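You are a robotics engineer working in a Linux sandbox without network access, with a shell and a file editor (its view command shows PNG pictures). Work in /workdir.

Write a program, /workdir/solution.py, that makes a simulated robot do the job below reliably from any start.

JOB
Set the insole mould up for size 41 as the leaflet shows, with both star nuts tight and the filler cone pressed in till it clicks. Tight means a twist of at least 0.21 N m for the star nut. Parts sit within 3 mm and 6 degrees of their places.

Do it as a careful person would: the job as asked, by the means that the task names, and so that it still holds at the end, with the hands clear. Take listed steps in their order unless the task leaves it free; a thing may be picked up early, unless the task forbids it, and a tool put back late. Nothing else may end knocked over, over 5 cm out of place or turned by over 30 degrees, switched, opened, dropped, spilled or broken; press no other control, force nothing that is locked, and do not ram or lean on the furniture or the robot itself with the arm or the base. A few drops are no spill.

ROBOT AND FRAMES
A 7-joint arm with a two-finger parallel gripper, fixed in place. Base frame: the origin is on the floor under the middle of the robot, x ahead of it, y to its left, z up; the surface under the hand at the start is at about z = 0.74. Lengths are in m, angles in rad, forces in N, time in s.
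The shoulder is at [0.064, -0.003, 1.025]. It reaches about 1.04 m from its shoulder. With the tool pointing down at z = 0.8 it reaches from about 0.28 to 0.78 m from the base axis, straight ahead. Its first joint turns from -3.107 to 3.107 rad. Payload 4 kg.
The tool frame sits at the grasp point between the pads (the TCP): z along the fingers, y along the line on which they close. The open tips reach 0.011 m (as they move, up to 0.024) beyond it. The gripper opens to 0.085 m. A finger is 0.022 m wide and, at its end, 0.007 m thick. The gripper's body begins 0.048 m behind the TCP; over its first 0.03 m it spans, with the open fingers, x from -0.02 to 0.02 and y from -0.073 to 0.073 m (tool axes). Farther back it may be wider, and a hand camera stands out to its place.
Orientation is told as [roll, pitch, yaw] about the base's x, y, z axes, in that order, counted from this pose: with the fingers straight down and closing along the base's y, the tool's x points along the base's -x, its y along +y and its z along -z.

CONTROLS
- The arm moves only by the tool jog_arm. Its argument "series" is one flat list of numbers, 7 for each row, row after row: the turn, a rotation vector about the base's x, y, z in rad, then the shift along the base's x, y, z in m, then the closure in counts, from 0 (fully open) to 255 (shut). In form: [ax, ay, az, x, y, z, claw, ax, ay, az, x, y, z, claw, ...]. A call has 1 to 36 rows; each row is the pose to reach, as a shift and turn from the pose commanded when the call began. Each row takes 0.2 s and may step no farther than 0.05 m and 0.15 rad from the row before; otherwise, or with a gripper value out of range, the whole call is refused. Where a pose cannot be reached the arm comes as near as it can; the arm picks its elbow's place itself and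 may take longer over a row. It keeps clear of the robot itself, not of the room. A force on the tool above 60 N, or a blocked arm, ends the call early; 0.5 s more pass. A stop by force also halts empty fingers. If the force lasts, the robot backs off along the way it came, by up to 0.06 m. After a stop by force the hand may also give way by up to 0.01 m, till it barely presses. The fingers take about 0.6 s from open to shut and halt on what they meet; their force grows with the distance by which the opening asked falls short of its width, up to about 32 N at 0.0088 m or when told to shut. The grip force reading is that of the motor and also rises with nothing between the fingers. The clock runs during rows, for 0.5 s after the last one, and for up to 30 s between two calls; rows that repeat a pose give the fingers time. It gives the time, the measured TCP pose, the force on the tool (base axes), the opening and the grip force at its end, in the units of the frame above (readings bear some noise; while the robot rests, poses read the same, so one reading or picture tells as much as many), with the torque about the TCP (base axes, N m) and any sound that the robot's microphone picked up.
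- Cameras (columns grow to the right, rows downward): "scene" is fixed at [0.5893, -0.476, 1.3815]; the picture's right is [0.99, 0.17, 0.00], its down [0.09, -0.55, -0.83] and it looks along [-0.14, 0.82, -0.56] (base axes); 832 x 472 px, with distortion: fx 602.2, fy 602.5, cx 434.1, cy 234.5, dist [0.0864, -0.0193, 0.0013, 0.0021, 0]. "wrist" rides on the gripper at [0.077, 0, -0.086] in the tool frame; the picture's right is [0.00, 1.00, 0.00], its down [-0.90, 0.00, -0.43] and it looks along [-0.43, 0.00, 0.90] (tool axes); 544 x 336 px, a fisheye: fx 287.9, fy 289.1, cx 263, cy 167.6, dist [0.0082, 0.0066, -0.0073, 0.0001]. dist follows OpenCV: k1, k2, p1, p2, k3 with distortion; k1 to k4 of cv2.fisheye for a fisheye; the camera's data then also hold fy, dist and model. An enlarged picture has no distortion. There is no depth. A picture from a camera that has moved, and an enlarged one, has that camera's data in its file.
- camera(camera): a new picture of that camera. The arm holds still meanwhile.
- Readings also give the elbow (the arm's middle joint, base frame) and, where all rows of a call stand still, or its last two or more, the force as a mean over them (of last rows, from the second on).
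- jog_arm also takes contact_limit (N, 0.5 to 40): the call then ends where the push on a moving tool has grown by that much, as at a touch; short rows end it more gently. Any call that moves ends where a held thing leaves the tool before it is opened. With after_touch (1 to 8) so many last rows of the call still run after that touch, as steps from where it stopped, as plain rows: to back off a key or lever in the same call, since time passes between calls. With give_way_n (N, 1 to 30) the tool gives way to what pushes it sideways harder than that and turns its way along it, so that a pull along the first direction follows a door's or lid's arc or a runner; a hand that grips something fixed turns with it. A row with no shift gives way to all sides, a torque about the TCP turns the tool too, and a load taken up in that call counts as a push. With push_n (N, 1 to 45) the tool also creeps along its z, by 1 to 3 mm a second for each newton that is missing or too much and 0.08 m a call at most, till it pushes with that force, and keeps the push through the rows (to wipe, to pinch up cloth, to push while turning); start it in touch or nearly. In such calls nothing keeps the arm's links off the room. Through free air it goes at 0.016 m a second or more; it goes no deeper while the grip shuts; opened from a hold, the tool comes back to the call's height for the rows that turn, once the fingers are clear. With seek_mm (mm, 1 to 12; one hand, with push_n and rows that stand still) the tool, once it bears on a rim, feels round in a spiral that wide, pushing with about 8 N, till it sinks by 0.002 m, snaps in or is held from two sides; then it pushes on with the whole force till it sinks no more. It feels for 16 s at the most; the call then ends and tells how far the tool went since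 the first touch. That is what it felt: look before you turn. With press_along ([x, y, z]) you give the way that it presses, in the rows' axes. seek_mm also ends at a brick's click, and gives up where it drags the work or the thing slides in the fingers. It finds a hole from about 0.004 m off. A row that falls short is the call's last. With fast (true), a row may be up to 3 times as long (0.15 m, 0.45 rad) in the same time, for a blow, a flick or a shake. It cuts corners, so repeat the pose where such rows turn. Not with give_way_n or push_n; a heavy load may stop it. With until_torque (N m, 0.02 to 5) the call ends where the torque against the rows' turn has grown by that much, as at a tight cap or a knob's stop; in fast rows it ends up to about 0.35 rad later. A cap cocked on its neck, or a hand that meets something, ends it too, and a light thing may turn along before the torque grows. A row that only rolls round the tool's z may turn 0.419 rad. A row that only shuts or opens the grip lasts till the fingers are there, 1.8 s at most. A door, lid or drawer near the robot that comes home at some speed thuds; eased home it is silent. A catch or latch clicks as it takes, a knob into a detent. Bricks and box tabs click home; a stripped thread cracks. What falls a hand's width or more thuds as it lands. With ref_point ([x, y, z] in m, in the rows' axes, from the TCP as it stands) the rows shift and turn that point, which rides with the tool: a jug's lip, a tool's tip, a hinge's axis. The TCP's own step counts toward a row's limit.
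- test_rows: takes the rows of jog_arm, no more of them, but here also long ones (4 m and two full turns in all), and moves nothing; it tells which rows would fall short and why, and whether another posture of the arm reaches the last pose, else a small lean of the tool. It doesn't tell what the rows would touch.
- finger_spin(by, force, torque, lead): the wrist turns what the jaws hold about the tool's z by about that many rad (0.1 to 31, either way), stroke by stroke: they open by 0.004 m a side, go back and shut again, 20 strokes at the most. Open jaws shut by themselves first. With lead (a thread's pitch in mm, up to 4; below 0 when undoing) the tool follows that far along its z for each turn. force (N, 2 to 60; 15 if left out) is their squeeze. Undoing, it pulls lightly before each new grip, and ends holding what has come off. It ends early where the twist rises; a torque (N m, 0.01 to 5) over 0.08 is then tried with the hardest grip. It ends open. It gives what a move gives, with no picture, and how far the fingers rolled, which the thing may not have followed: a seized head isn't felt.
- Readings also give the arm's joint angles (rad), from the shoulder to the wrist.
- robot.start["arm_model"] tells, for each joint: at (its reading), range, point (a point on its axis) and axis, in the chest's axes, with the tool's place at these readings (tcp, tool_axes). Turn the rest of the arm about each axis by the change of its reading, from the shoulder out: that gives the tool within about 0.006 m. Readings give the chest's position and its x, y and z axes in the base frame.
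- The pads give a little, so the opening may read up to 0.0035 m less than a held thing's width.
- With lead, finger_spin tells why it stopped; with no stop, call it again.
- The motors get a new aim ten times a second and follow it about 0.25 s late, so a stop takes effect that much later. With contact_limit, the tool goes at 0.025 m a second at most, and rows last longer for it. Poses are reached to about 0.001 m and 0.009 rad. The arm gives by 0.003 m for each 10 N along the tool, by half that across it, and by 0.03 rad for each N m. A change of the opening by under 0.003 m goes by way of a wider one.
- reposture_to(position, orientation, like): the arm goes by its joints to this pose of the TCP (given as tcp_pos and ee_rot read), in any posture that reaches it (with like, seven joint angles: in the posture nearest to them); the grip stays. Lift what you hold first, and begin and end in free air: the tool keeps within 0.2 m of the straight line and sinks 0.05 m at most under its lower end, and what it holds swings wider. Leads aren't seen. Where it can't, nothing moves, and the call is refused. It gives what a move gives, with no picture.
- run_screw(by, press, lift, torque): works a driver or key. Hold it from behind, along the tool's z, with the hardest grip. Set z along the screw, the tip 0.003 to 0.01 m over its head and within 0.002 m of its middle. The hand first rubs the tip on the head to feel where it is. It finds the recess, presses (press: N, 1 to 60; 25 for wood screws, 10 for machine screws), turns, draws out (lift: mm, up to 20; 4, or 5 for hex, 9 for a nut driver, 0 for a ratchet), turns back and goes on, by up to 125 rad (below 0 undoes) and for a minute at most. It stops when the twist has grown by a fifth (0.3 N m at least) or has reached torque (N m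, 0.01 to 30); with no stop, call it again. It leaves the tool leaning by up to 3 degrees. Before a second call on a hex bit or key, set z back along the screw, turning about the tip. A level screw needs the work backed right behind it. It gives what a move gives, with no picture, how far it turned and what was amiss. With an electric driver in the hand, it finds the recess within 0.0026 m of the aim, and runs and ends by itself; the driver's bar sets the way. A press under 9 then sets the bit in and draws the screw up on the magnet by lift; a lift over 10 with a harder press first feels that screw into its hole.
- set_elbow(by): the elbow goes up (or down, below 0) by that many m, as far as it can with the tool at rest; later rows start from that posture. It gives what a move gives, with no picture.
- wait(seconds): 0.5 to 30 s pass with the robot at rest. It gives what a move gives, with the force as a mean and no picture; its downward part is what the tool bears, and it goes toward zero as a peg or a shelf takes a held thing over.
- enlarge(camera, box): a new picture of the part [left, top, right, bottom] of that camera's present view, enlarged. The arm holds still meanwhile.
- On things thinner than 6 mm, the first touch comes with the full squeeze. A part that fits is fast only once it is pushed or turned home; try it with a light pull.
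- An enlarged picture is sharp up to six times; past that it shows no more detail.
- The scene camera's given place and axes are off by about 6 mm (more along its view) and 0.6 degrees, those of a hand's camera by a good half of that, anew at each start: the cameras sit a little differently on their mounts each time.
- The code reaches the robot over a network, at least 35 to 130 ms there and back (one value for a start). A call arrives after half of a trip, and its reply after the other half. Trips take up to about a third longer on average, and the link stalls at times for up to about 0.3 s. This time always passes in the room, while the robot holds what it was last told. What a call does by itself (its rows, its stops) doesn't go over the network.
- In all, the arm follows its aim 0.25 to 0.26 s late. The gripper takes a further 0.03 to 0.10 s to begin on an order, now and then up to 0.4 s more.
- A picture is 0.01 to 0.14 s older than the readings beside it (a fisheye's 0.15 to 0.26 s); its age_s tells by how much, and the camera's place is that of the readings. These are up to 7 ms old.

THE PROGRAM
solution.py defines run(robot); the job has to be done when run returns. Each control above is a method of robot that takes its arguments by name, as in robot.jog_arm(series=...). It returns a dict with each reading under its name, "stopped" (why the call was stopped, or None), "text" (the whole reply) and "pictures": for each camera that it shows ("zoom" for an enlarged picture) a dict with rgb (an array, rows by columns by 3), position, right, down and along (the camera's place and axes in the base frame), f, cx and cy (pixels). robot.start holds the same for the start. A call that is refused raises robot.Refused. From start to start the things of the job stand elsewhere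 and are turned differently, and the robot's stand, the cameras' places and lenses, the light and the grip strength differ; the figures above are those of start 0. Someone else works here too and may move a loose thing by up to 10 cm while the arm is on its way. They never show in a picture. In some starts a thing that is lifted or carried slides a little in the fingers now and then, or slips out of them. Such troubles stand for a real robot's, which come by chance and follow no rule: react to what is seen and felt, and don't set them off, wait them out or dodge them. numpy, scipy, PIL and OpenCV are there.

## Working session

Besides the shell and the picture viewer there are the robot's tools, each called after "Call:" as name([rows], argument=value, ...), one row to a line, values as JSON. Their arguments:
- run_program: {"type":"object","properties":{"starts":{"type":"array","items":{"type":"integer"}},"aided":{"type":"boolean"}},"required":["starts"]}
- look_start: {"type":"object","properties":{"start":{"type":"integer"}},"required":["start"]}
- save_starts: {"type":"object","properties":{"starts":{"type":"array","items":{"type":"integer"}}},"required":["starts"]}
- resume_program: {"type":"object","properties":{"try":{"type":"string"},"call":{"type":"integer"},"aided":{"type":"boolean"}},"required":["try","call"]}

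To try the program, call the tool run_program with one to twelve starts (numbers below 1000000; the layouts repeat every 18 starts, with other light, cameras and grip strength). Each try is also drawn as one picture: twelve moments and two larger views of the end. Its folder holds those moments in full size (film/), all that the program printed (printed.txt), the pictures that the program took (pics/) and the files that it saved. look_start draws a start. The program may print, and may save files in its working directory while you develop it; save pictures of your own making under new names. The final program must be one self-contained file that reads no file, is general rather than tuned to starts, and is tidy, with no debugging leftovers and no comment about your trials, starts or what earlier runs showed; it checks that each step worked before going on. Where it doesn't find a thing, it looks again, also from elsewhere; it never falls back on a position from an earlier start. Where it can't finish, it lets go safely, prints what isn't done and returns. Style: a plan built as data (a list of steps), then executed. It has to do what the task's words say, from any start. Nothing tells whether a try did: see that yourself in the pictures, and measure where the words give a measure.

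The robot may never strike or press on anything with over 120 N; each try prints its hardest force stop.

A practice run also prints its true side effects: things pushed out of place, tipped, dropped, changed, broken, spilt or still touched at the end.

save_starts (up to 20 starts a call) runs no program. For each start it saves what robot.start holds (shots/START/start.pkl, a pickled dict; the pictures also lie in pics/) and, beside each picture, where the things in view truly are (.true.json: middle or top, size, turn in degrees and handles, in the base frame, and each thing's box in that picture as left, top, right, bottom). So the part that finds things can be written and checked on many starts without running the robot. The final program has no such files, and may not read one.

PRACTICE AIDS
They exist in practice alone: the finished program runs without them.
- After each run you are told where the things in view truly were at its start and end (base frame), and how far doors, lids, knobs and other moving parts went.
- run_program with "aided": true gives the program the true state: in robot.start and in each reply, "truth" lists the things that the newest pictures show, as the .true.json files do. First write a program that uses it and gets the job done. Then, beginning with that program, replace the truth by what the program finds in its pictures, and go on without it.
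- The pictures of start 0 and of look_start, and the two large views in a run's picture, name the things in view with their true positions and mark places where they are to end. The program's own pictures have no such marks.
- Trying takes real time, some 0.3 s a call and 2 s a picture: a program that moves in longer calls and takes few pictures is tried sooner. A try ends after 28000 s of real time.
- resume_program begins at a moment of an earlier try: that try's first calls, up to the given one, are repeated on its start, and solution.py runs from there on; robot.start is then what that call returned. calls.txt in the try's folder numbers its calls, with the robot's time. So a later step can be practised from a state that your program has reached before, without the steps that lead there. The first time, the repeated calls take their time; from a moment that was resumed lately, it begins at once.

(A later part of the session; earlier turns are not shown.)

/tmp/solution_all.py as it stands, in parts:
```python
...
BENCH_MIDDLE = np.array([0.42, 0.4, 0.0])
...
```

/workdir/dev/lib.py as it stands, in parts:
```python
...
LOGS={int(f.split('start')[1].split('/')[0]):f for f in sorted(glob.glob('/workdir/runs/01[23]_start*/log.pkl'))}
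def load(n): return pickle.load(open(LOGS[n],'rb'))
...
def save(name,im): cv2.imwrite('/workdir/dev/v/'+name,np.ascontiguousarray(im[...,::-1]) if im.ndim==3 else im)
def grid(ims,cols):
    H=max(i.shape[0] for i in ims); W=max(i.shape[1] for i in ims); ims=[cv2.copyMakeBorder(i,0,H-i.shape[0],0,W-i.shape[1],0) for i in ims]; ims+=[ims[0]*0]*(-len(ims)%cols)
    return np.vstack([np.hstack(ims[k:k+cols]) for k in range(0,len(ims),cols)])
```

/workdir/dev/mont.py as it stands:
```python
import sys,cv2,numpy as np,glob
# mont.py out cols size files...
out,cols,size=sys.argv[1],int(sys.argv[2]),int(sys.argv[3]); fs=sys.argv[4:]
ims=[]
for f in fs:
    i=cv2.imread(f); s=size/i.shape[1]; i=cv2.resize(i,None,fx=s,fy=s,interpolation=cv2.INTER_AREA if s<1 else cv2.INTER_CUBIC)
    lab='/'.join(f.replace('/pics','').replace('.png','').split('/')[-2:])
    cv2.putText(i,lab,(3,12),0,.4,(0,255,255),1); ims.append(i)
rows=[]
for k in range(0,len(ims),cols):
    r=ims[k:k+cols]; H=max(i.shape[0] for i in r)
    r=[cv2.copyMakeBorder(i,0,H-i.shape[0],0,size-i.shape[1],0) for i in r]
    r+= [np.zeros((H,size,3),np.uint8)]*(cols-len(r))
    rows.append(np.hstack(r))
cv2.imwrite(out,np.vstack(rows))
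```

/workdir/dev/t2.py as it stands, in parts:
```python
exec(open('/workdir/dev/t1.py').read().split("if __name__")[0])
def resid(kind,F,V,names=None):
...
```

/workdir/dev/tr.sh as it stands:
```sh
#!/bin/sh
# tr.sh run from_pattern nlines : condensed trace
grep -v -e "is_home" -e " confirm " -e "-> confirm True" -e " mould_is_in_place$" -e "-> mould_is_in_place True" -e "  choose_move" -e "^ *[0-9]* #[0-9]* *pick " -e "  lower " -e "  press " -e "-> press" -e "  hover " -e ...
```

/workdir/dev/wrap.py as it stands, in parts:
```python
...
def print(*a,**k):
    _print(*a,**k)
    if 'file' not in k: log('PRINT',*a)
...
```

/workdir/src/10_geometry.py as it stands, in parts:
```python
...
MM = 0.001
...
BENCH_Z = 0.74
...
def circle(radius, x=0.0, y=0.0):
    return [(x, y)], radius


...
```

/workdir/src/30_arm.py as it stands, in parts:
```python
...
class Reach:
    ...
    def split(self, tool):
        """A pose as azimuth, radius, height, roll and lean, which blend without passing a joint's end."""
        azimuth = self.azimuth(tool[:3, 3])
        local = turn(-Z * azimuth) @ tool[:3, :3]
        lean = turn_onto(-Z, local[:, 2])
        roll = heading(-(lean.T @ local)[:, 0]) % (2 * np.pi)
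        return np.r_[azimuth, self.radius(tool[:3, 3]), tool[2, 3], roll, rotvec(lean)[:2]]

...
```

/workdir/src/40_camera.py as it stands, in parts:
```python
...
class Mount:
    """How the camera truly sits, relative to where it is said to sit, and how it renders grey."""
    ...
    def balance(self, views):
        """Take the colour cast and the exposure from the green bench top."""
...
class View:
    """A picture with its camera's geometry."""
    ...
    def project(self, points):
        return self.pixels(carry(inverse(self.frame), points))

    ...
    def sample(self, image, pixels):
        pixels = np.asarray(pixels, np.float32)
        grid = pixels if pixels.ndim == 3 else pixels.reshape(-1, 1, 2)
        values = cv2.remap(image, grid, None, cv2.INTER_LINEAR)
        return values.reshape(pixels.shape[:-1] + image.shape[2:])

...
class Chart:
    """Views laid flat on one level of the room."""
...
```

```bash
cd /workdir && for s in 88 73; do echo "=== $s"; n=$(grep -n "star nut left" runs/021_start$s/trace.txt | tail -1 | cut -d: -f1); sed -n "$n,$((n+75))p" runs/021_start$s/trace.txt | grep -v "is_home\|settle\|lower\|mould_is\|confirm\| hover\|let_go\|  press" | sed 's/  */ /g' | cut -c1-150; done
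```

```text
=== 88
 540 #338 PRINT setback: the star nut left the fingers
 540 #338 free_hand
 543 #340 place star nut
 543 #340 locate star nut(407.9 314.4 750.0 y21.4 t0.2)
 544 #341 examine star nut(407.9 314.4 750.0 y21.4 t0.2) [407.9 314.4 750. ] 0.0280
 546 #343 recognise star nut 1 q0.04 (436.2 340.7 749.5 y-154.0 t180.0) err[102.2 87.7 0.5] y-86 t180
 546 #343 -> examine False
 548 #345 examine star nut(407.9 314.4 750.0 y21.4 t0.2) [392.5 170. 756. ] 0.0280
 551 #347 recognise star nut 1 q0.14 (364.1 147.3 749.5 y-168.5 t180.0) err[ 30.1 -105.7 0.5] y-86 t180
 551 #347 -> examine False
 551 #347 examine star nut(407.9 314.4 750.0 y21.4 t0.2) [305. 257.5 756. ] 0.0280
 553 #349 recognise star nut 1 q0.61 (333.4 251.9 749.5 y31.5 t0.0) err[-0.6 -1.1 0.5] y-86 t180
 562 #353 recognise star nut 3 q0.74 (333.6 252.5 743.2 y33.0 t1.2) err[-0.4 -0.5 -5.8] y-86 t180
 562 #353 -> examine True
 562 #353 choose_move star nut(333.6 252.5 743.2 y33.0 t1.2) star nut True
 562 #353 -> choose_move [Move(c0.47 w29 lean>0 goal(432.7 382.8 795.8 y17.6 t0.0)) True]
 562 #353 pick star nut(333.6 252.5 743.2 y33.0 t1.2) Move(c0.47 w29 lean>0 goal(432.7 382.8 795.8 y17.6 t0.0))
 582 #363 -> pick True
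 582 #363 insert star nut
 588 #368 fit measure_grip star nut s0.52 d [-0.1 -0.1 0. ] [-0. 0. -0.] err[ 0.3 0.1 -5.8] y-103 t179
 588 #368 GRIP [-0.1 -0.1 0. ] [-0. 0. -0.] err[ 0.3 0.1 -5.8] y-103 t179
 598 #373 -> press -0.0026
 598 #373 -> insert (432.4 382.1 795.8 y17.6 t0.0)
 602 #376 sits star nut(432.4 382.1 795.8 y17.6 t0.0) .
 602 #376 fit sits star nut s0.31 d [0.6 0.1 0. ] [ 0. -0. 2.9] err[-1. 0.2 7.8] y-101 t180
 602 #376 -> sits False
 602 #376 locate star nut(432.4 382.1 795.8 y17.6 t0.0)
 603 #377 examine star nut(432.4 382.1 795.8 y17.6 t0.0) [432.4 382.1 795.8] 0.0280
 605 #379 recognise star nut 1 q0.52 (434.3 382.0 778.5 y18.3 t0.0) err[ 0.3 -0. -9.5] y-101 t180
 615 #383 recognise star nut 3 q0.73 (433.4 382.4 782.3 y18.7 t0.1) err[-0.6 0.4 -5.7] y-101 t180
 615 #383 -> examine True
 615 #383 choose_move star nut(433.4 382.4 782.3 y18.7 t0.1) star nut True
 615 #383 -> choose_move [Move(c0.46 w29 lean>0 goal(432.7 382.8 795.8 y17.6 t0.0)) True]
 615 #383 pick star nut(433.4 382.4 782.3 y18.7 t0.1) Move(c0.46 w29 lean>0 goal(432.7 382.8 795.8 y17.6 t0.0))
 640 #395 -> pick True
 640 #395 insert star nut
 642 #397 refind_mould
 652 #400 fit refind_mould mould s1.00 d [-0.3 0.1 0. ] [-0. -0. -0.] err[ -0.1 0.1 -27. ] y-42 t0
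 664 #404 fit measure_grip star nut s0.60 d [-0.2 0.1 0. ] [ 0. 0. -0.1] err[-0. -0.1 -6.3] y-102 t180
 664 #404 GRIP [-0.2 0.1 0. ] [ 0. 0. -0.1] err[-0. -0.1 -6.3] y-102 t180
 670 #406 * jog_arm {'contact_limit': 3} stopped in row 16: the force on the tool changed by as much as was asked; the commanded po [433.8 384.1 819.9
=== 73
 722 #445 PRINT setback: the star nut left the fingers
 722 #445 free_hand
 725 #447 place star nut
 725 #447 locate star nut(360.3 411.6 804.0 y42.5 t0.2)
 726 #448 examine star nut(360.3 411.6 804.0 y42.5 t0.2) [360.3 411.6 804. ] 0.0280
 729 #450 recognise star nut 1 q0.16 (368.2 433.1 793.6 y-137.5 t90.0) err[ 12.2 -140.9 44.6] y-42 t180
 729 #450 -> examine False
 732 #452 examine star nut(360.3 411.6 804.0 y42.5 t0.2) [200. 297.5 756. ] 0.0280
 735 #454 recognise star nut 1 q0.20 (173.0 303.2 749.5 y7.9 t0.0) err[ -16. -115.8 0.5] y-125 t0
 735 #454 -> examine False
 735 #454 examine star nut(360.3 411.6 804.0 y42.5 t0.2) [360. 565. 756.] 0.0280
 739 #456 recognise star nut 1 q0.56 (356.5 575.4 749.5 y20.5 t0.0) err[0.5 1.4 0.5] y-42 t180
 751 #461 recognise star nut 3 q0.75 (356.0 574.2 742.7 y18.0 t0.9) err[ 0. 0.2 -6.3] y-42 t180
 751 #461 -> examine True
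 751 #461 choose_move star nut(356.0 574.2 742.7 y18.0 t0.9) star nut True
 751 #461 -> choose_move [Move(c0.47 w29 lean>0 goal(361.1 410.7 795.8 y42.5 t0.0)) True]
 751 #461 pick star nut(356.0 574.2 742.7 y18.0 t0.9) Move(c0.47 w29 lean>0 goal(361.1 410.7 795.8 y42.5 t0.0))
 769 #470 -> pick True
 769 #470 insert star nut
 775 #475 fit measure_grip star nut s0.65 d [-0.2 0.1 0. ] [ 0. -0. -0.1] err[ 0.2 0.3 -7. ] y-17 t179
 775 #475 GRIP [-0.2 0.1 0. ] [ 0. -0. -0.1] err[ 0.2 0.3 -7. ] y-17 t179
 783 #478 -> press -0.0031
 783 #478 -> insert (361.9 410.2 795.8 y42.5 t0.0)
 786 #481 sits star nut(361.9 410.2 795.8 y42.5 t0.0) .
 786 #481 fit sits star nut s0.33 d [-0. 0.3 0. ] [-0. -0. -0.3] err[ 0.9 -0.5 7.8] y-18 t180
 786 #481 -> sits False
 786 #481 locate star nut(361.9 410.2 795.8 y42.5 t0.0)
 788 #482 examine star nut(361.9 410.2 795.8 y42.5 t0.0) [361.9 410.2 795.8] 0.0280
 789 #484 recognise star nut 1 q0.56 (360.2 410.4 778.5 y42.1 t0.0) err[-0.8 -0.6 -9.5] y-18 t180
 800 #488 recognise star nut 3 q0.75 (361.0 410.5 781.6 y41.9 t0.4) err[-0. -0.5 -6.4] y-18 t180
 800 #488 -> examine True
 800 #488 choose_move star nut(361.0 410.5 781.6 y41.9 t0.4) star nut True
 800 #488 -> choose_move [Move(c0.47 w29 lean>0 goal(361.1 410.7 795.8 y42.5 t0.0)) True]
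 800 #488 pick star nut(361.0 410.5 781.6 y41.9 t0.4) Move(c0.47 w29 lean>0 goal(361.1 410.7 795.8 y42.5 t0.0))
 823 #499 -> pick True
 823 #499 insert star nut
 828 #504 fit measure_grip star nut s0.56 d [-0.4 -0. -0. ] [ 0. 0. -0.2] err[ 0.5 -0. -7.2] y-17 t180
 828 #504 GRIP [-0.4 -0. -0. ] [ 0. 0. -0.2] err[ 0.5 -0. -7.2] y-17 t180
 838 #509 -> press -0.0041
 838 #509 -> insert (361.8 411.1 795.8 y42.5 t0.0)
 841 #512 sits star nut(361.8 411.1 795.8 y42.5 t0.0) .
```

```bash
cd /workdir && python3 dev/mont.py dev/v/m.jpg 4 400 runs/021_start88/o349_*.jpg runs/021_start88/o353_*.jpg runs/021_start88/o368_*.jpg runs/021_start88/o383_*.jpg runs/021_start73/o456_*.jpg runs/021_start73/o461_*.jpg runs/021_start84/o207_*.jpg runs/021_start84/o212_*.jpg; grep -n "cone\|fixture" runs/021_start87/trace.txt | head -12 | cut -c1-170;  grep -B12 -A3 "arch core left" runs/021_start87/trace.txt | cut -c1-170 | tail -40
```

```text
2:  15 #12  fixture leaflet (599.1 652.2 872.4 y-48.8 t62.0) 
3:  15 #12  fixture mould (382.0 464.9 740.0 y58.4 t0.0) err[ -5.    5.9 -27. ] y59 t0
6:  34 #24  fixture leaflet (602.2 648.0 872.4 y-49.3 t62.0) err[-17.8 -15.   -0.6] y-49 t0
7:  34 #24  fixture parts board (602.3 235.1 740.0 y134.9 t0.0) err[-0.7  0.1 -9. ] y-45 t0
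8:  34 #24  fixture lid board (207.3 654.5 740.0 y-42.2 t0.0) err[  0.3  -0.5 -11. ] y-42 t0
33:  63 #40  examine filler cone(485.0 320.0 756.0 y0.0 t0.0) [485. 320. 756.]
34:  65 #42   recognise filler cone 1 q0.04 (500.3 302.5 755.4 y131.6 t74.9) err[ -29.7 -101.5    0.4] y98 t73
159: 299 #178 PRINT not done: put in the arch core; put in the heel core; put in the size 41 plug; put in the toe core; put in the ball core; put in the first guide pin; 
  90 #52  choose_move arch core(527.0 76.4 750.5 y12.4 t90.0) arch core True
  90 #52   -> choose_move [Move(c2.29 w14 lean>50 goal(648.0 24.0 751.9 y12.4 t40.0)) False]
  90 #52  pick arch core(527.0 76.4 750.5 y12.4 t90.0) Move(c2.29 w14 lean>50 goal(648.0 24.0 751.9 y12.4 t40.0))
 108 #56   confirm arch core(527.0 76.4 750.5 y12.4 t90.0)
 108 #57    fit confirm arch core s0.99 d [-0.1 -0.4 -0. ] [0.  0.  0.1] err[-0.  -0.1 -0.5] y12 t90
 108 #57    -> confirm True
 113 #61   settle 2 [0.3 0.1 0.5] [-0.4  2.   6.6] w27.6
 115 #63   -> pick True
 115 #63  put_down (648.0 24.0 751.9 y12.4 t40.0)
 115 #63   hover (648.0 24.0 751.9 y12.4 t40.0) .
 120 #65    * jog_arm {} None heard: thud [647.8   1.6 827.1] F [0.1, 0.4, -0.2] w0.3
 120 #65    INJECTED DROP 12 14
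 120 #65 PRINT setback: the arch core left the fingers
 120 #65 free_hand
 120 #65  let_go
 122 #67 place arch core
```

View /workdir/dev/v/m.jpg

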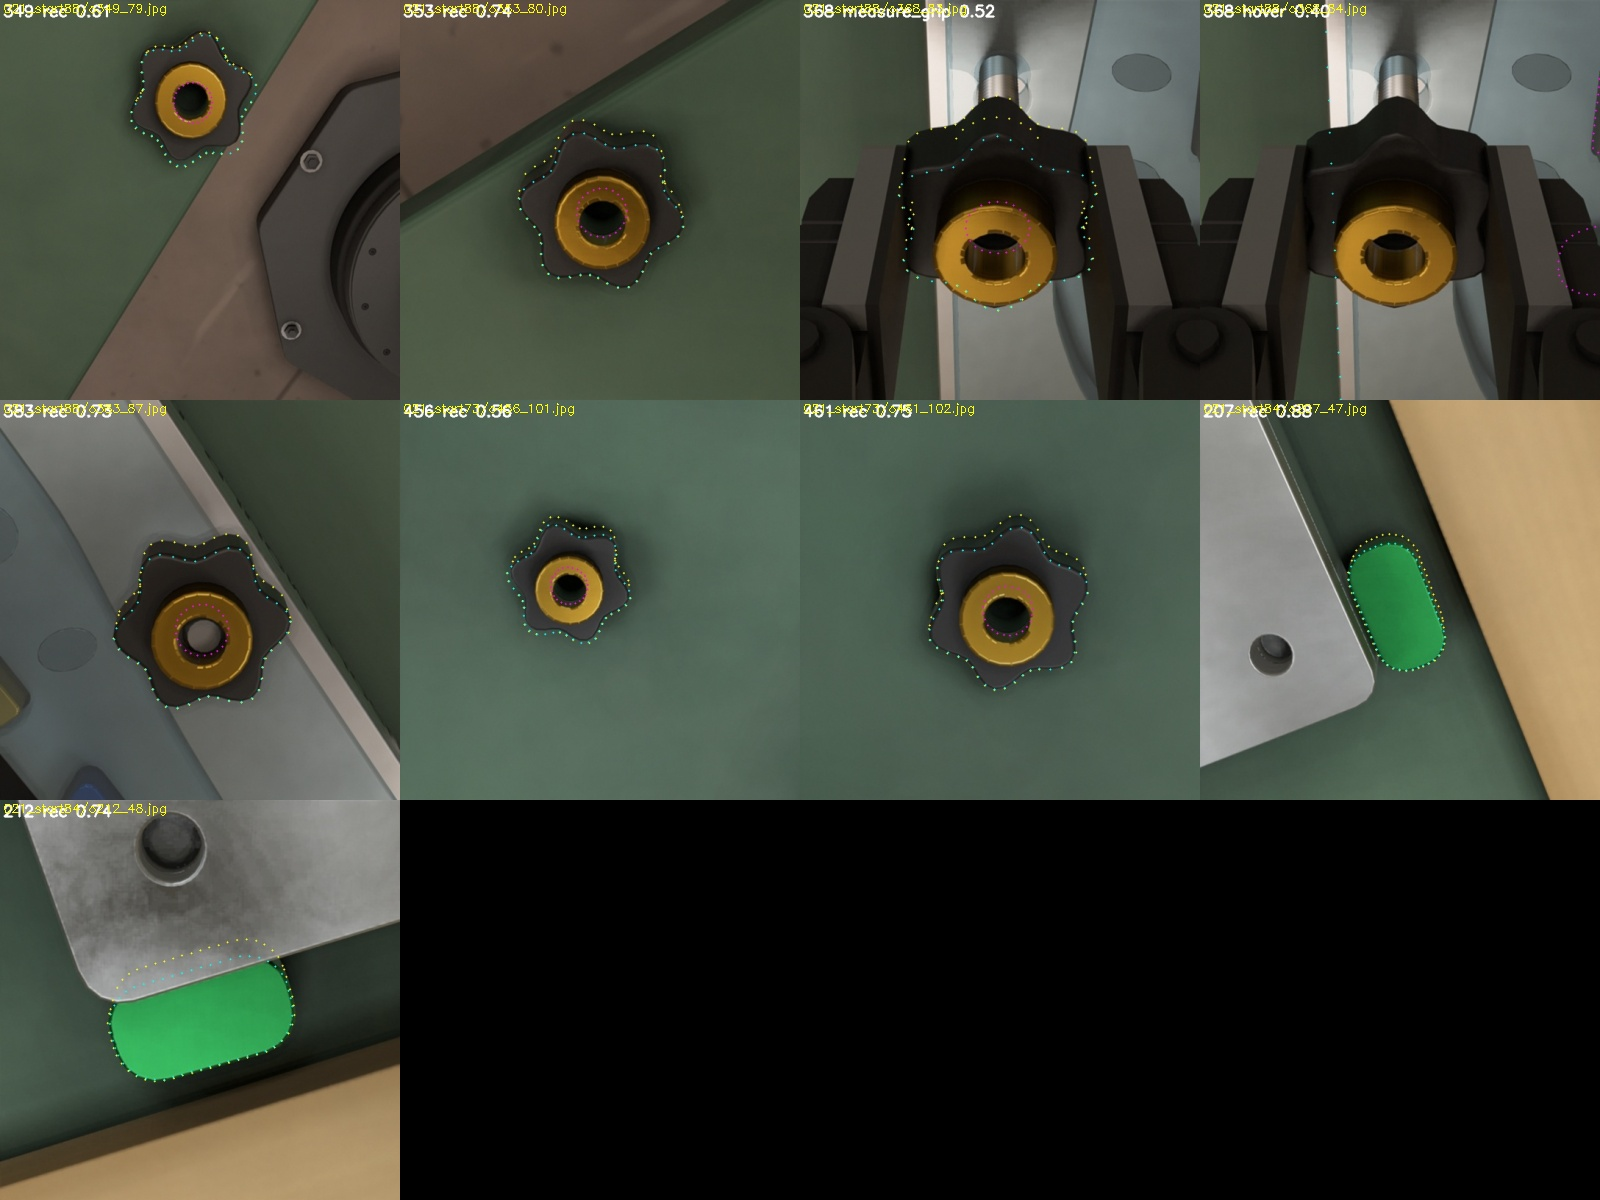

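```bash
cd /workdir && for d in runs/019* runs/020* runs/021*; do awk -v d=$d '/INJECTED/{inj=1} /left the fingers/{ if(!inj){print d, prev; print "    ",$0; want=1}; inj=0} /recognise/{ if(want){print "    ",$0; want=0}} {if ($0 ~ /\* jog_arm/) prev=$0}' $d/trace.txt; done | sed 's/  */ /g' | cut -c1-230; cat dev/t1.py | head -30
```

```text
runs/019_start55 828 #293 * jog_arm {} stopped in row 23: the held thing left the tool; the commanded pose is now the measured on [627.3 17.2 808.9] F [-0.1, 0.0, 1.1] w0.2
 828 #293 PRINT setback: the filler cone left the fingers
 834 #298 recognise filler cone 1 q0.84 (673.5 -1.4 755.4 y-24.0 t74.9) err[-0.5 0.6 0.4] y27 t75
runs/019_start56 110 #66 * jog_arm {} stopped in row 14: the held thing left the tool; the commanded pose is now the measured on [583.4 331. 841.8] F [-0.6, 1.6, 0.7] w0.0
 110 #66 PRINT setback: the arch core left the fingers
 116 #71 recognise arch core 1 q0.28 (612.5 347.0 765.0 y134.3 t0.0) err[-7.5 7. 0. ] y134 t0
runs/019_start60 375 #217 * jog_arm {} stopped in row 11: the held thing left the tool; the commanded pose is now the measured on [376.2 383.3 840.3] F [1.2, -1.1, -0.8] w0.1
 375 #217 PRINT setback: the toe core left the fingers
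 381 #222 recognise toe core 1 q0.15 (391.7 389.3 777.5 y34.3 t90.0) err[118.7 -22.7 28.5] y2 t90
runs/020_start54 184 #109 * jog_arm {} stopped in row 17: the held thing left the tool; the commanded pose is now the measured on [427. 388.6 833.7] F [0.1, -0.3, 0.2] w0.0
 184 #109 PRINT setback: the size plug 41 left the fingers
 189 #114 recognise size plug 41 1 q0.24 (428.1 385.4 766.0 y107.3 t180.0) err[-57.9 71.4 -2. ] y-98 t90
runs/020_start71 232 #146 * jog_arm {} stopped in row 2: the held thing left the tool; the commanded pose is now the measured one [527.8 345.1 799.5] F [-0.2, 0.5, 0.9] w0.1
 234 #147 PRINT setback: the ball core left the fingers
 239 #152 recognise ball core 1 q0.78 (528.4 344.8 766.0 y131.9 t0.0) err[1.4 0.8 5. ] y-49 t0
runs/021_start73 322 #195 * jog_arm {} stopped in row 28: the held thing left the tool; the commanded pose is now the measured on [466.4 298.1 840.6] F [0.1, 0.3, -0.9] w0.1
 322 #195 PRINT setback: the toe core left the fingers
 329 #200 recognise toe core 1 q0.09 (438.4 317.4 748.5 y147.1 t90.0) err[-90.6 8.4 1.5] y103 t180
runs/021_start77 124 #64 * jog_arm {} stopped in row 10: the held thing left the tool; the commanded pose is now the measured on [697.1 269.8 840.1] F [-1.5, 1.3, 0.0] w0.0
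 124 #64 PRINT setback: the arch core left the fingers
 131 #69 recognise arch core 1 q0.11 (725.4 296.4 765.0 y135.0 t0.0) err[-32.6 123.4 18. ] y-150 t0
runs/021_start86 264 #125 * jog_arm {} stopped in row 24: the held thing left the tool; the commanded pose is now the measured on [390.9 508.6 839.9] F [-0.5, -0.4, 0.7] w0.1
 264 #125 PRINT setback: the arch core left the fingers
 271 #130 recognise arch core 1 q0.86 (387.0 526.5 769.5 y63.7 t90.0) err[-0. 0.5 0.5] y-117 t90
runs/021_start86 373 #184 * jog_arm {'contact_limit': 6} stopped in row 4: the held thing left the tool; the commanded pose is now the measured one [389.9 508.2 798.4] F [0.6, 1.1, 0.0] w0.0
 373 #184 PRINT setback: the arch core left the fingers
 379 #189 recognise arch core 1 q0.86 (391.3 509.6 766.0 y-136.5 t0.0) err[0.3 1.6 5. ] y43 t180
runs/021_start86 672 #345 * jog_arm {'contact_limit': 2} stopped in row 9: the force on the tool changed by as much as was asked; the commanded pos [506. 297.2 771.5] F [0.3, -0.4, 0.7] w26.2
 706 #363 PRINT setback: the size plug 41 left the fingers
 713 #368 recognise size plug 41 1 q0.98 (507.2 319.3 747.0 y32.1 t180.0) err[0.2 0.3 0. ] y-148 t180
exec(open('/workdir/dev/lib.py').read())
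KIND={'heel core':HEEL,'arch core':ARCH,'gold size plug':PLUG,'ball core':BALL,'toe core':TOE,'star nut':NUT,'filler cone':CONE,'clear mould plate':PLATE,'guide pin':PIN,'insole mould':MOULD,'mould parts board':PARTS_BOARD,'mould lid board':LID_BOARD}
def draw(v,kind,frame,im=None,floor=0):
    im=v.rgb.copy() if im is None else im
    P,A,R=kind.edges(frame,v.eye)
    for p,r,q in zip(v.project(P),R,P):
        if q[2]>floor: cv2.circle(im,(int(round(p[0])),int(round(p[1]))),2 if v.focal[0]>700 else 1 if v.focal[0]>300 else 0,[(0,255,255),(255,255,0),(255,0,255),(255,0,255)][r],-1)
    return im
def label(im,t,size=400):
    im=cv2.resize(im,(size,int(size*im.shape[0]/im.shape[1])),interpolation=cv2.INTER_AREA); cv2.putText(im,t,(3,14),0,.45,(255,255,255),1); return im
def setup(n):
    L=load(n); m=Mount(); V=[View(p,m,T) for T,p in L['survey']]; m.balance(V)
    C=[(t,View(p,m,T)) for t,T,p in L['close']]
    t,v=[c for c in C if c[0]['name']=='insole mould'][0]
    F=tframe(t); F[2,3]=.74
    F,s=fit(MOULD,F,V+[v],RESTING,np.array([12,8,5,3,2,1,1])*MM,calibrate=True)
    return L,m,V,C,F,s,t
if __name__=='__main__':
  for n in LOGS:
    t0=time.time(); L,m,V,C,F,s,t=setup(n); print(n,m.offsets[:3]*1e3,m.offsets[3:]/DEG,s,(F[:2,3]-t['centre'][:2])*1e3,round(heading(F[:,0])/DEG-t['yaw'],2),round(time.time()-t0,1))
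```

```bash
cd /workdir && cat > dev/c1.py <<'E'
exec(open('/workdir/dev/t1.py').read().split("if __name__")[0])
ims=[]
for n in list(LOGS)[:8]:
    L=load(n); m=Mount(); V=[View(p,m,T) for T,p in L['survey']]; m.balance(V)
    c=Chart(V,BENCH_MIDDLE+BENCH_Z*Z,.7,3.5*MM)
    acc=0;W=0
    for v,(t,w) in zip(V,c.layers):
        acc=acc+v.sample(v.rgb,v.project(c.points)).astype(float)*w[...,None]**2; W=W+w**2
    im=np.uint8(acc/(W[...,None]+1e-6))
    im=np.ascontiguousarray(im[::-1,::-1]); cv2.putText(im,str(n),(4,14),0,.5,(255,255,255),1)
    o=(c.middle+np.round(BENCH_MIDDLE[:2]/c.cell)).astype(int); cv2.circle(im,(int(o[1]),int(o[0])),4,(255,0,0),-1)
    ims.append(im)
save('a.png',grid(ims,4)); print(list(LOGS))
E
python3 dev/c1.py
```

```text
[19, 24, 31, 33, 18, 20, 21, 22, 23, 25, 26, 27, 28, 32, 34, 35]
```

View /workdir/dev/v/a.png

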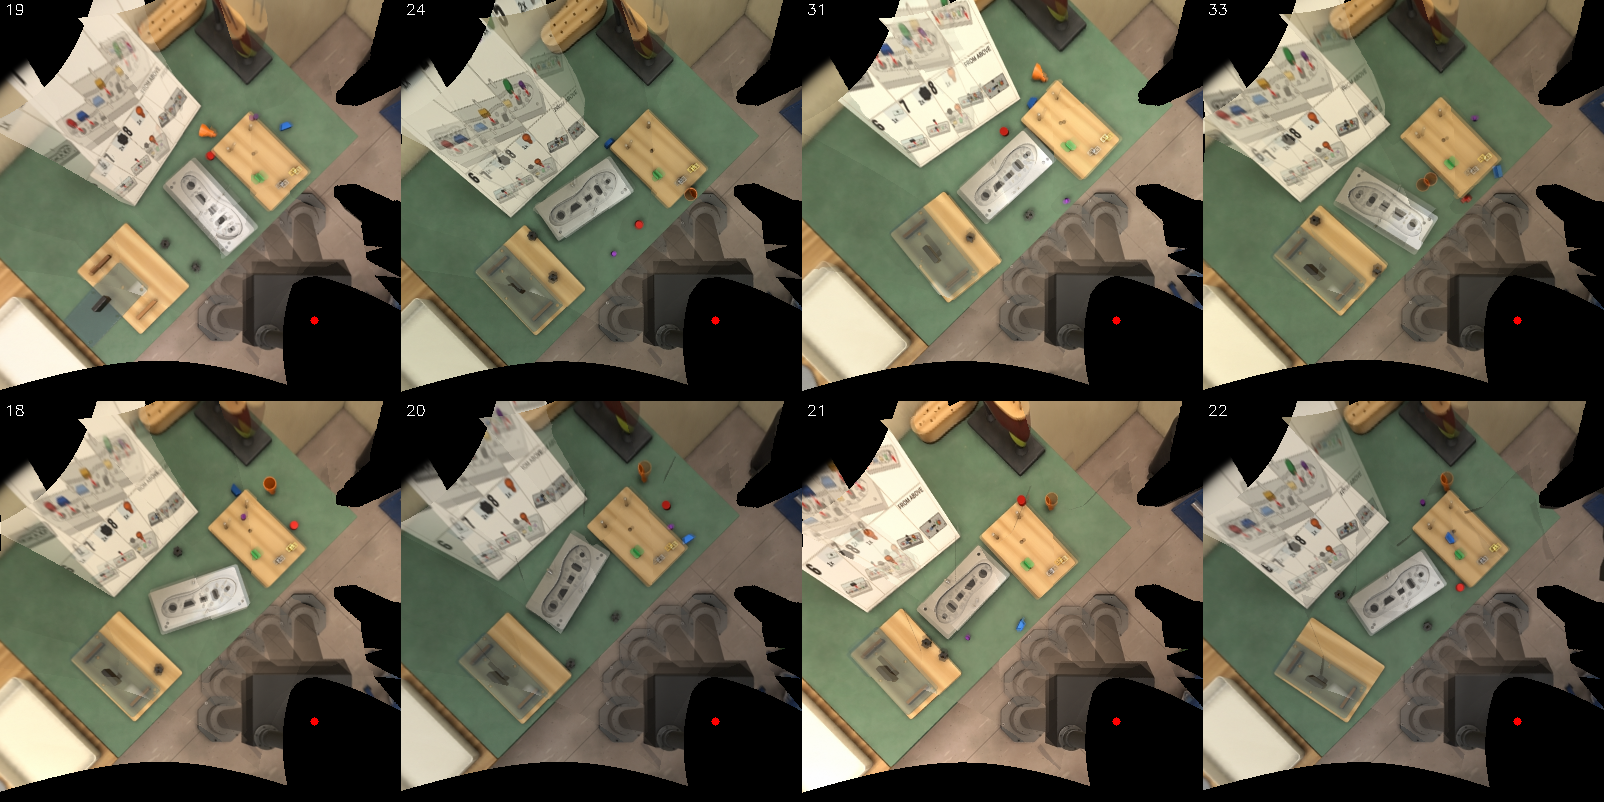

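```bash
cd /workdir && sed -n 1,50p runs/021_start87/trace.txt | sed 's/  */ /g' | cut -c1-140 | grep -v "examine True"; cat runs/021_start87/printed.txt | tail -5 | cut -c1-200; sed -n 1,6p runs/021_start87/calls.txt | cut -c1-200
```

```text
 0 #0 survey
 15 #12 fixture leaflet (599.1 652.2 872.4 y-48.8 t62.0) 
 15 #12 fixture mould (382.0 464.9 740.0 y58.4 t0.0) err[ -5. 5.9 -27. ] y59 t0
 34 #24 fit calibrate mould s0.96 d [ 4.9 -6.1 -0. ] [-0. 0. 0.1] err[ -0. -0.2 -27. ] y59 t0
 34 #24 mount [ 0.4 2.6 -2.5] [-0.7 -0.4 -0.1] (387.0 458.8 740.0 y58.4 t0.0)
 34 #24 fixture leaflet (602.2 648.0 872.4 y-49.3 t62.0) err[-17.8 -15. -0.6] y-49 t0
 34 #24 fixture parts board (602.3 235.1 740.0 y134.9 t0.0) err[-0.7 0.1 -9. ] y-45 t0
 34 #24 fixture lid board (207.3 654.5 740.0 y-42.2 t0.0) err[ 0.3 -0.5 -11. ] y-42 t0
 34 #24 examine arch core(532.5 77.5 756.0 y0.0 t0.0) [532.5 77.5 756. ]
 43 #26 recognise arch core 1 q0.83 (527.0 76.4 750.5 y12.4 t90.0) err[ 0. 0.4 -0.5] y12 t90
 43 #26 examine size plug 41(575.0 115.0 756.0 y0.0 t0.0) [575. 115. 756.]
 46 #28 recognise size plug 41 1 q0.76 (571.7 119.0 765.0 y-44.3 t0.0) err[ 0.7 -0. 0. ] y-45 t0
 46 #28 examine toe core(700.0 152.5 756.0 y0.0 t0.0) [700. 152.5 756. ]
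 49 #30 recognise toe core 1 q0.84 (705.2 151.1 747.0 y0.3 t0.0) err[-0.8 0.1 0. ] y66 t180
 49 #30 examine size plug 43(527.9 161.1 768.0 y0.0 t0.0) [527.9 161.1 768. ]
 51 #32 recognise size plug 43 1 q0.96 (529.0 160.9 765.0 y134.9 t0.0) err[-0. -0.1 0. ] y-45 t0
 51 #32 examine guide pin(708.5 270.3 768.0 y0.0 t0.0) [708.5 270.3 768. ]
 55 #34 recognise guide pin 1 q0.86 (709.1 270.7 767.5 y0.4 t0.0) err[ 0.1 -0.3 0.5] y135 t0
 55 #34 examine heel core(432.5 180.0 756.0 y0.0 t0.0) [432.5 180. 756. ]
 58 #36 recognise heel core 1 q0.85 (435.8 177.6 754.0 y44.6 t90.0) err[-0.2 -0.4 0. ] y-46 t90
 58 #36 examine ball core(550.0 242.5 756.0 y0.0 t0.0) [550. 242.5 756. ]
 60 #38 recognise ball core 1 q0.76 (546.3 242.7 765.0 y135.0 t0.0) err[-0.7 -0.3 0. ] y-45 t0
 60 #38 examine guide pin(637.9 341.1 768.0 y0.0 t0.0) [637.9 341.1 768. ]
 63 #40 recognise guide pin 1 q0.84 (639.0 341.8 767.5 y-0.0 t0.0) err[-0. -0.2 0.5] y135 t0
 63 #40 examine filler cone(485.0 320.0 756.0 y0.0 t0.0) [485. 320. 756.]
 65 #42 recognise filler cone 1 q0.04 (500.3 302.5 755.4 y131.6 t74.9) err[ -29.7 -101.5 0.4] y98 t73
 65 #42 -> examine False
 65 #42 examine star nut(345.0 702.5 756.0 y0.0 t0.0) [345. 702.5 756. ]
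 69 #44 recognise star nut 1 q0.88 (340.9 698.6 758.5 y7.3 t0.0) err[-0.1 -0.4 0.5] y-53 t0
 69 #44 examine star nut(170.0 495.0 756.0 y0.0 t0.0) [170. 495. 756.]
 74 #46 recognise star nut 1 q0.89 (170.2 497.7 758.5 y58.6 t0.0) err[ 0.2 -0.3 0.5] y-61 t0
 74 #46 examine clear plate(174.0 685.0 780.0 y0.0 t0.0) [174. 685. 780.]
 78 #48 recognise clear plate 1 q0.61 (175.6 683.6 783.0 y47.8 t0.0) err[-0.4 0.6 0. ] y48 t0
 90 #52 recognise clear plate 3 q0.76 (175.6 683.4 781.9 y47.9 t0.4) err[-0.4 0.4 -1.1] y48 t0
 90 #52 place arch core
 90 #52 is_home arch core(527.0 76.4 750.5 y12.4 t90.0) arch core
 90 #52 -> is_home False
 90 #52 choose_move arch core(527.0 76.4 750.5 y12.4 t90.0) arch core True
 90 #52 -> choose_move [Move(c2.29 w14 lean>50 goal(648.0 24.0 751.9 y12.4 t40.0)) False]
setback: the arch core is not in sight
setback: the arch core is not in sight
setback: the arch core is not in sight
not done: put in the arch core; put in the heel core; put in the size 41 plug; put in the toe core; put in the ball core; put in the first guide pin; put in the second guide pin; check the cores and p
t=302 calls=179
1 4.2 s reposture_to
2 5.2 s wait
3 6.6 s jog_arm
4 6.6 s camera
5 8.8 s jog_arm
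6 8.8 s camera
```

```bash
cd /workdir && dev/tr.sh 021_start86 195 480 | grep -v "settle\|examine\|locate\|\* jog\|recognise size plug 41 1\|put_down\|measure" | cut -c1-170 | head -70
```

```text
 406 #198 fit refind_mould mould s0.95 d [ 0. -0. -0.] [-0. -0. 0.1] err[ -0.4 0.3 -27. ] y-137 t0
 406 #198 place heel core
 406 #198 -> choose_move [Move(c1.18 w28 lean>5 goal(433.4 544.2 761.0 y-16.6 t0.0)) True]
 421 #207 insert heel core
 425 #209 fit mould_is_in_place mould s0.93 d [-0.1 0.2 0. ] [-0. 0. 0.1] err[ -0.5 0.5 -27. ] y-137 t0
 429 #212 GRIP [0.7 0.3 2.4] [ 0. 2.8 -0. ] err[-1.5 0.7 -1. ] y-115 t3
 429 #212 fit hover mould s0.87 d [-0.1 -0.3 -0. ] [0. 0. 0.] err[ -0.5 -0. -27. ] y-137 t0
 437 #217 -> lower 0.0039
 439 #218 -> lower 0.0039
 440 #220 fit mould_is_in_place mould s0.86 d [ 0.1 -0.3 0. ] [-0. 0. 0.1] err[ -0.2 0. -27. ] y-137 t0
 444 #223 GRIP [0. 0.1 0. ] [ 0. 0. -0.] err[-1.3 -0.1 -0.8] y-115 t1
 444 #223 fit hover mould s0.98 d [-0.2 -0.5 -0. ] [0. 0. 0.] err[ -0.6 -0.2 -27. ] y-137 t0
 448 #225 -> lower 0.0039
 449 #226 -> lower 0.0040
 449 #226 feel_for_way_in
 459 #228 -> lower 0.0026
 461 #229 -> lower 0.0026
 462 #230 -> lower 0.0024
 464 #231 -> lower 0.0024
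 466 #232 -> lower 0.0015
 466 #232 -> insert (432.4 544.7 761.0 y-16.6 t0.0)
 469 #235 fit sits heel core s0.96 d [ 1.4 -0.9 0. ] [0. 0. 0.8] err[-0.2 -0.3 -0. ] y-115 t0
 469 #235 -> sits False
 472 #238 recognise heel core 1 q0.69 (435.0 542.9 766.0 y0.2 t0.0) err[ 1. -1.1 5. ] y-115 t0
 481 #242 recognise heel core 3 q0.85 (433.8 543.9 760.1 y-1.0 t1.2) err[-0.2 -0.1 -0.9] y-115 t0
 481 #242 refind_mould
 494 #247 fit refind_mould mould s0.91 d [0. 0. 0.] [-0. -0. 0.1] err[ -0.3 0.3 -27. ] y-137 t0
 494 #247 place size plug 41
 494 #247 -> choose_move [Move(c0.56 w18 lean>0 goal(351.4 470.9 761.0 y-136.6 t0.0)) True]
 510 #258 insert size plug 41
 516 #260 INJECTED DROP 16 33
 516 #260 PRINT setback: the size plug 41 left the fingers
 516 #260 free_hand
 519 #262 place size plug 41
 534 #270 recognise size plug 41 3 q0.66 (583.4 179.3 767.0 y38.7 t90.0) err[0.4 0.3 0. ] y38 t90
 534 #270 -> choose_move [Move(c1.90 w26 lean>23 goal(504.0 308.0 750.4 y8.7 t30.0)) False]
 561 #283 GRIP [-0.1 0.2 0. ] [ 0. 0. -0.] err[-0.2 0.2 -0.4] y9 t150
 565 #285 -> lower 0.0052
 581 #294 recognise size plug 41 3 q0.92 (505.1 305.7 747.0 y9.5 t180.0) err[ 0.1 -0.3 0. ] y9 t180
 581 #294 -> choose_move [Move(c5.45 w26 lean>53 goal(504.0 308.0 749.0 y-170.5 t90.0)) False]
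 617 #311 GRIP [-0.3 0. 0. ] [ 0. 0. -0.] err[ 0.6 -0.3 0.4] y-170 t90
 625 #316 -> lower 0.0047
 642 #325 recognise size plug 41 3 q0.84 (505.0 307.6 749.0 y10.2 t90.0) err[ 0. -0.4 0. ] y-170 t90
 642 #325 -> choose_move [Move(c1.56 w26 lean>30 goal(504.0 308.0 750.4 y10.2 t30.0)) False]
 664 #340 GRIP [0.2 0. 0. ] [ 0. 0. -0.1] err[-0. -0.4 0.5] y-170 t146
 672 #345 -> lower 0.0067
 687 #354 recognise size plug 41 3 q0.86 (505.7 303.0 747.0 y11.1 t180.0) err[-0.3 -0. 0. ] y-169 t180
 687 #354 -> choose_move [Move(c5.46 w26 lean>53 goal(504.0 308.0 749.0 y-168.9 t90.0)) False]
 706 #363 PRINT setback: the size plug 41 left the fingers
 706 #363 free_hand
 709 #365 place size plug 41
 723 #372 recognise size plug 41 3 q0.91 (506.9 319.2 747.0 y31.9 t180.0) err[-0.1 0.2 0. ] y-148 t180
 723 #372 -> choose_move [Move(c5.55 w26 lean>45 goal(508.0 320.0 749.0 y-178.1 t90.0)) False]
 748 #384 GRIP [0.5 0.1 0. ] [ 0. -0. -0.] err[-0.3 0.1 0.6] y2 t90
 753 #387 -> lower 0.0054
 769 #396 recognise size plug 41 3 q0.79 (507.2 320.1 749.0 y1.9 t90.0) err[0.2 0.1 0. ] y2 t90
 769 #396 -> choose_move [Move(c1.56 w26 lean>30 goal(508.0 320.0 750.4 y1.9 t30.0)) False]
 794 #410 GRIP [0.1 0. 0. ] [-0. -0. 0.] err[-0.2 -0.1 0.3] y2 t150
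 802 #415 -> lower 0.0056
 817 #424 recognise size plug 41 3 q0.94 (508.9 316.2 747.0 y2.2 t180.0) err[-0.1 0.2 0. ] y2 t180
 817 #424 -> choose_move [Move(c5.48 w26 lean>53 goal(508.0 316.0 749.0 y62.2 t90.0)) False]
 840 #436 GRIP [-0.2 -0. 0. ] [-0. 0. 0.1] err[-0.1 -0.5 -0.1] y62 t90
 843 #437 -> lower 0.0052
 860 #446 recognise size plug 41 3 q0.81 (506.8 316.5 749.0 y62.3 t90.0) err[-0.2 0.5 0. ] y62 t90
 860 #446 -> choose_move [Move(c1.56 w26 lean>30 goal(508.0 316.0 750.4 y32.3 t30.0)) False]
 882 #459 GRIP [ 0.1 -0. 0. ] [-0. -0. 0.] err[-0.3 -0.3 -0.1] y33 t30
 889 #463 -> lower 0.0047
 904 #472 recognise size plug 41 3 q0.94 (510.0 312.8 747.0 y33.2 t0.0) err[-0. -0.2 0. ] y33 t0
 904 #472 -> choose_move [Move(c0.58 w18 lean>0 goal(351.4 470.9 761.0 y-136.6 t0.0)) True]
```

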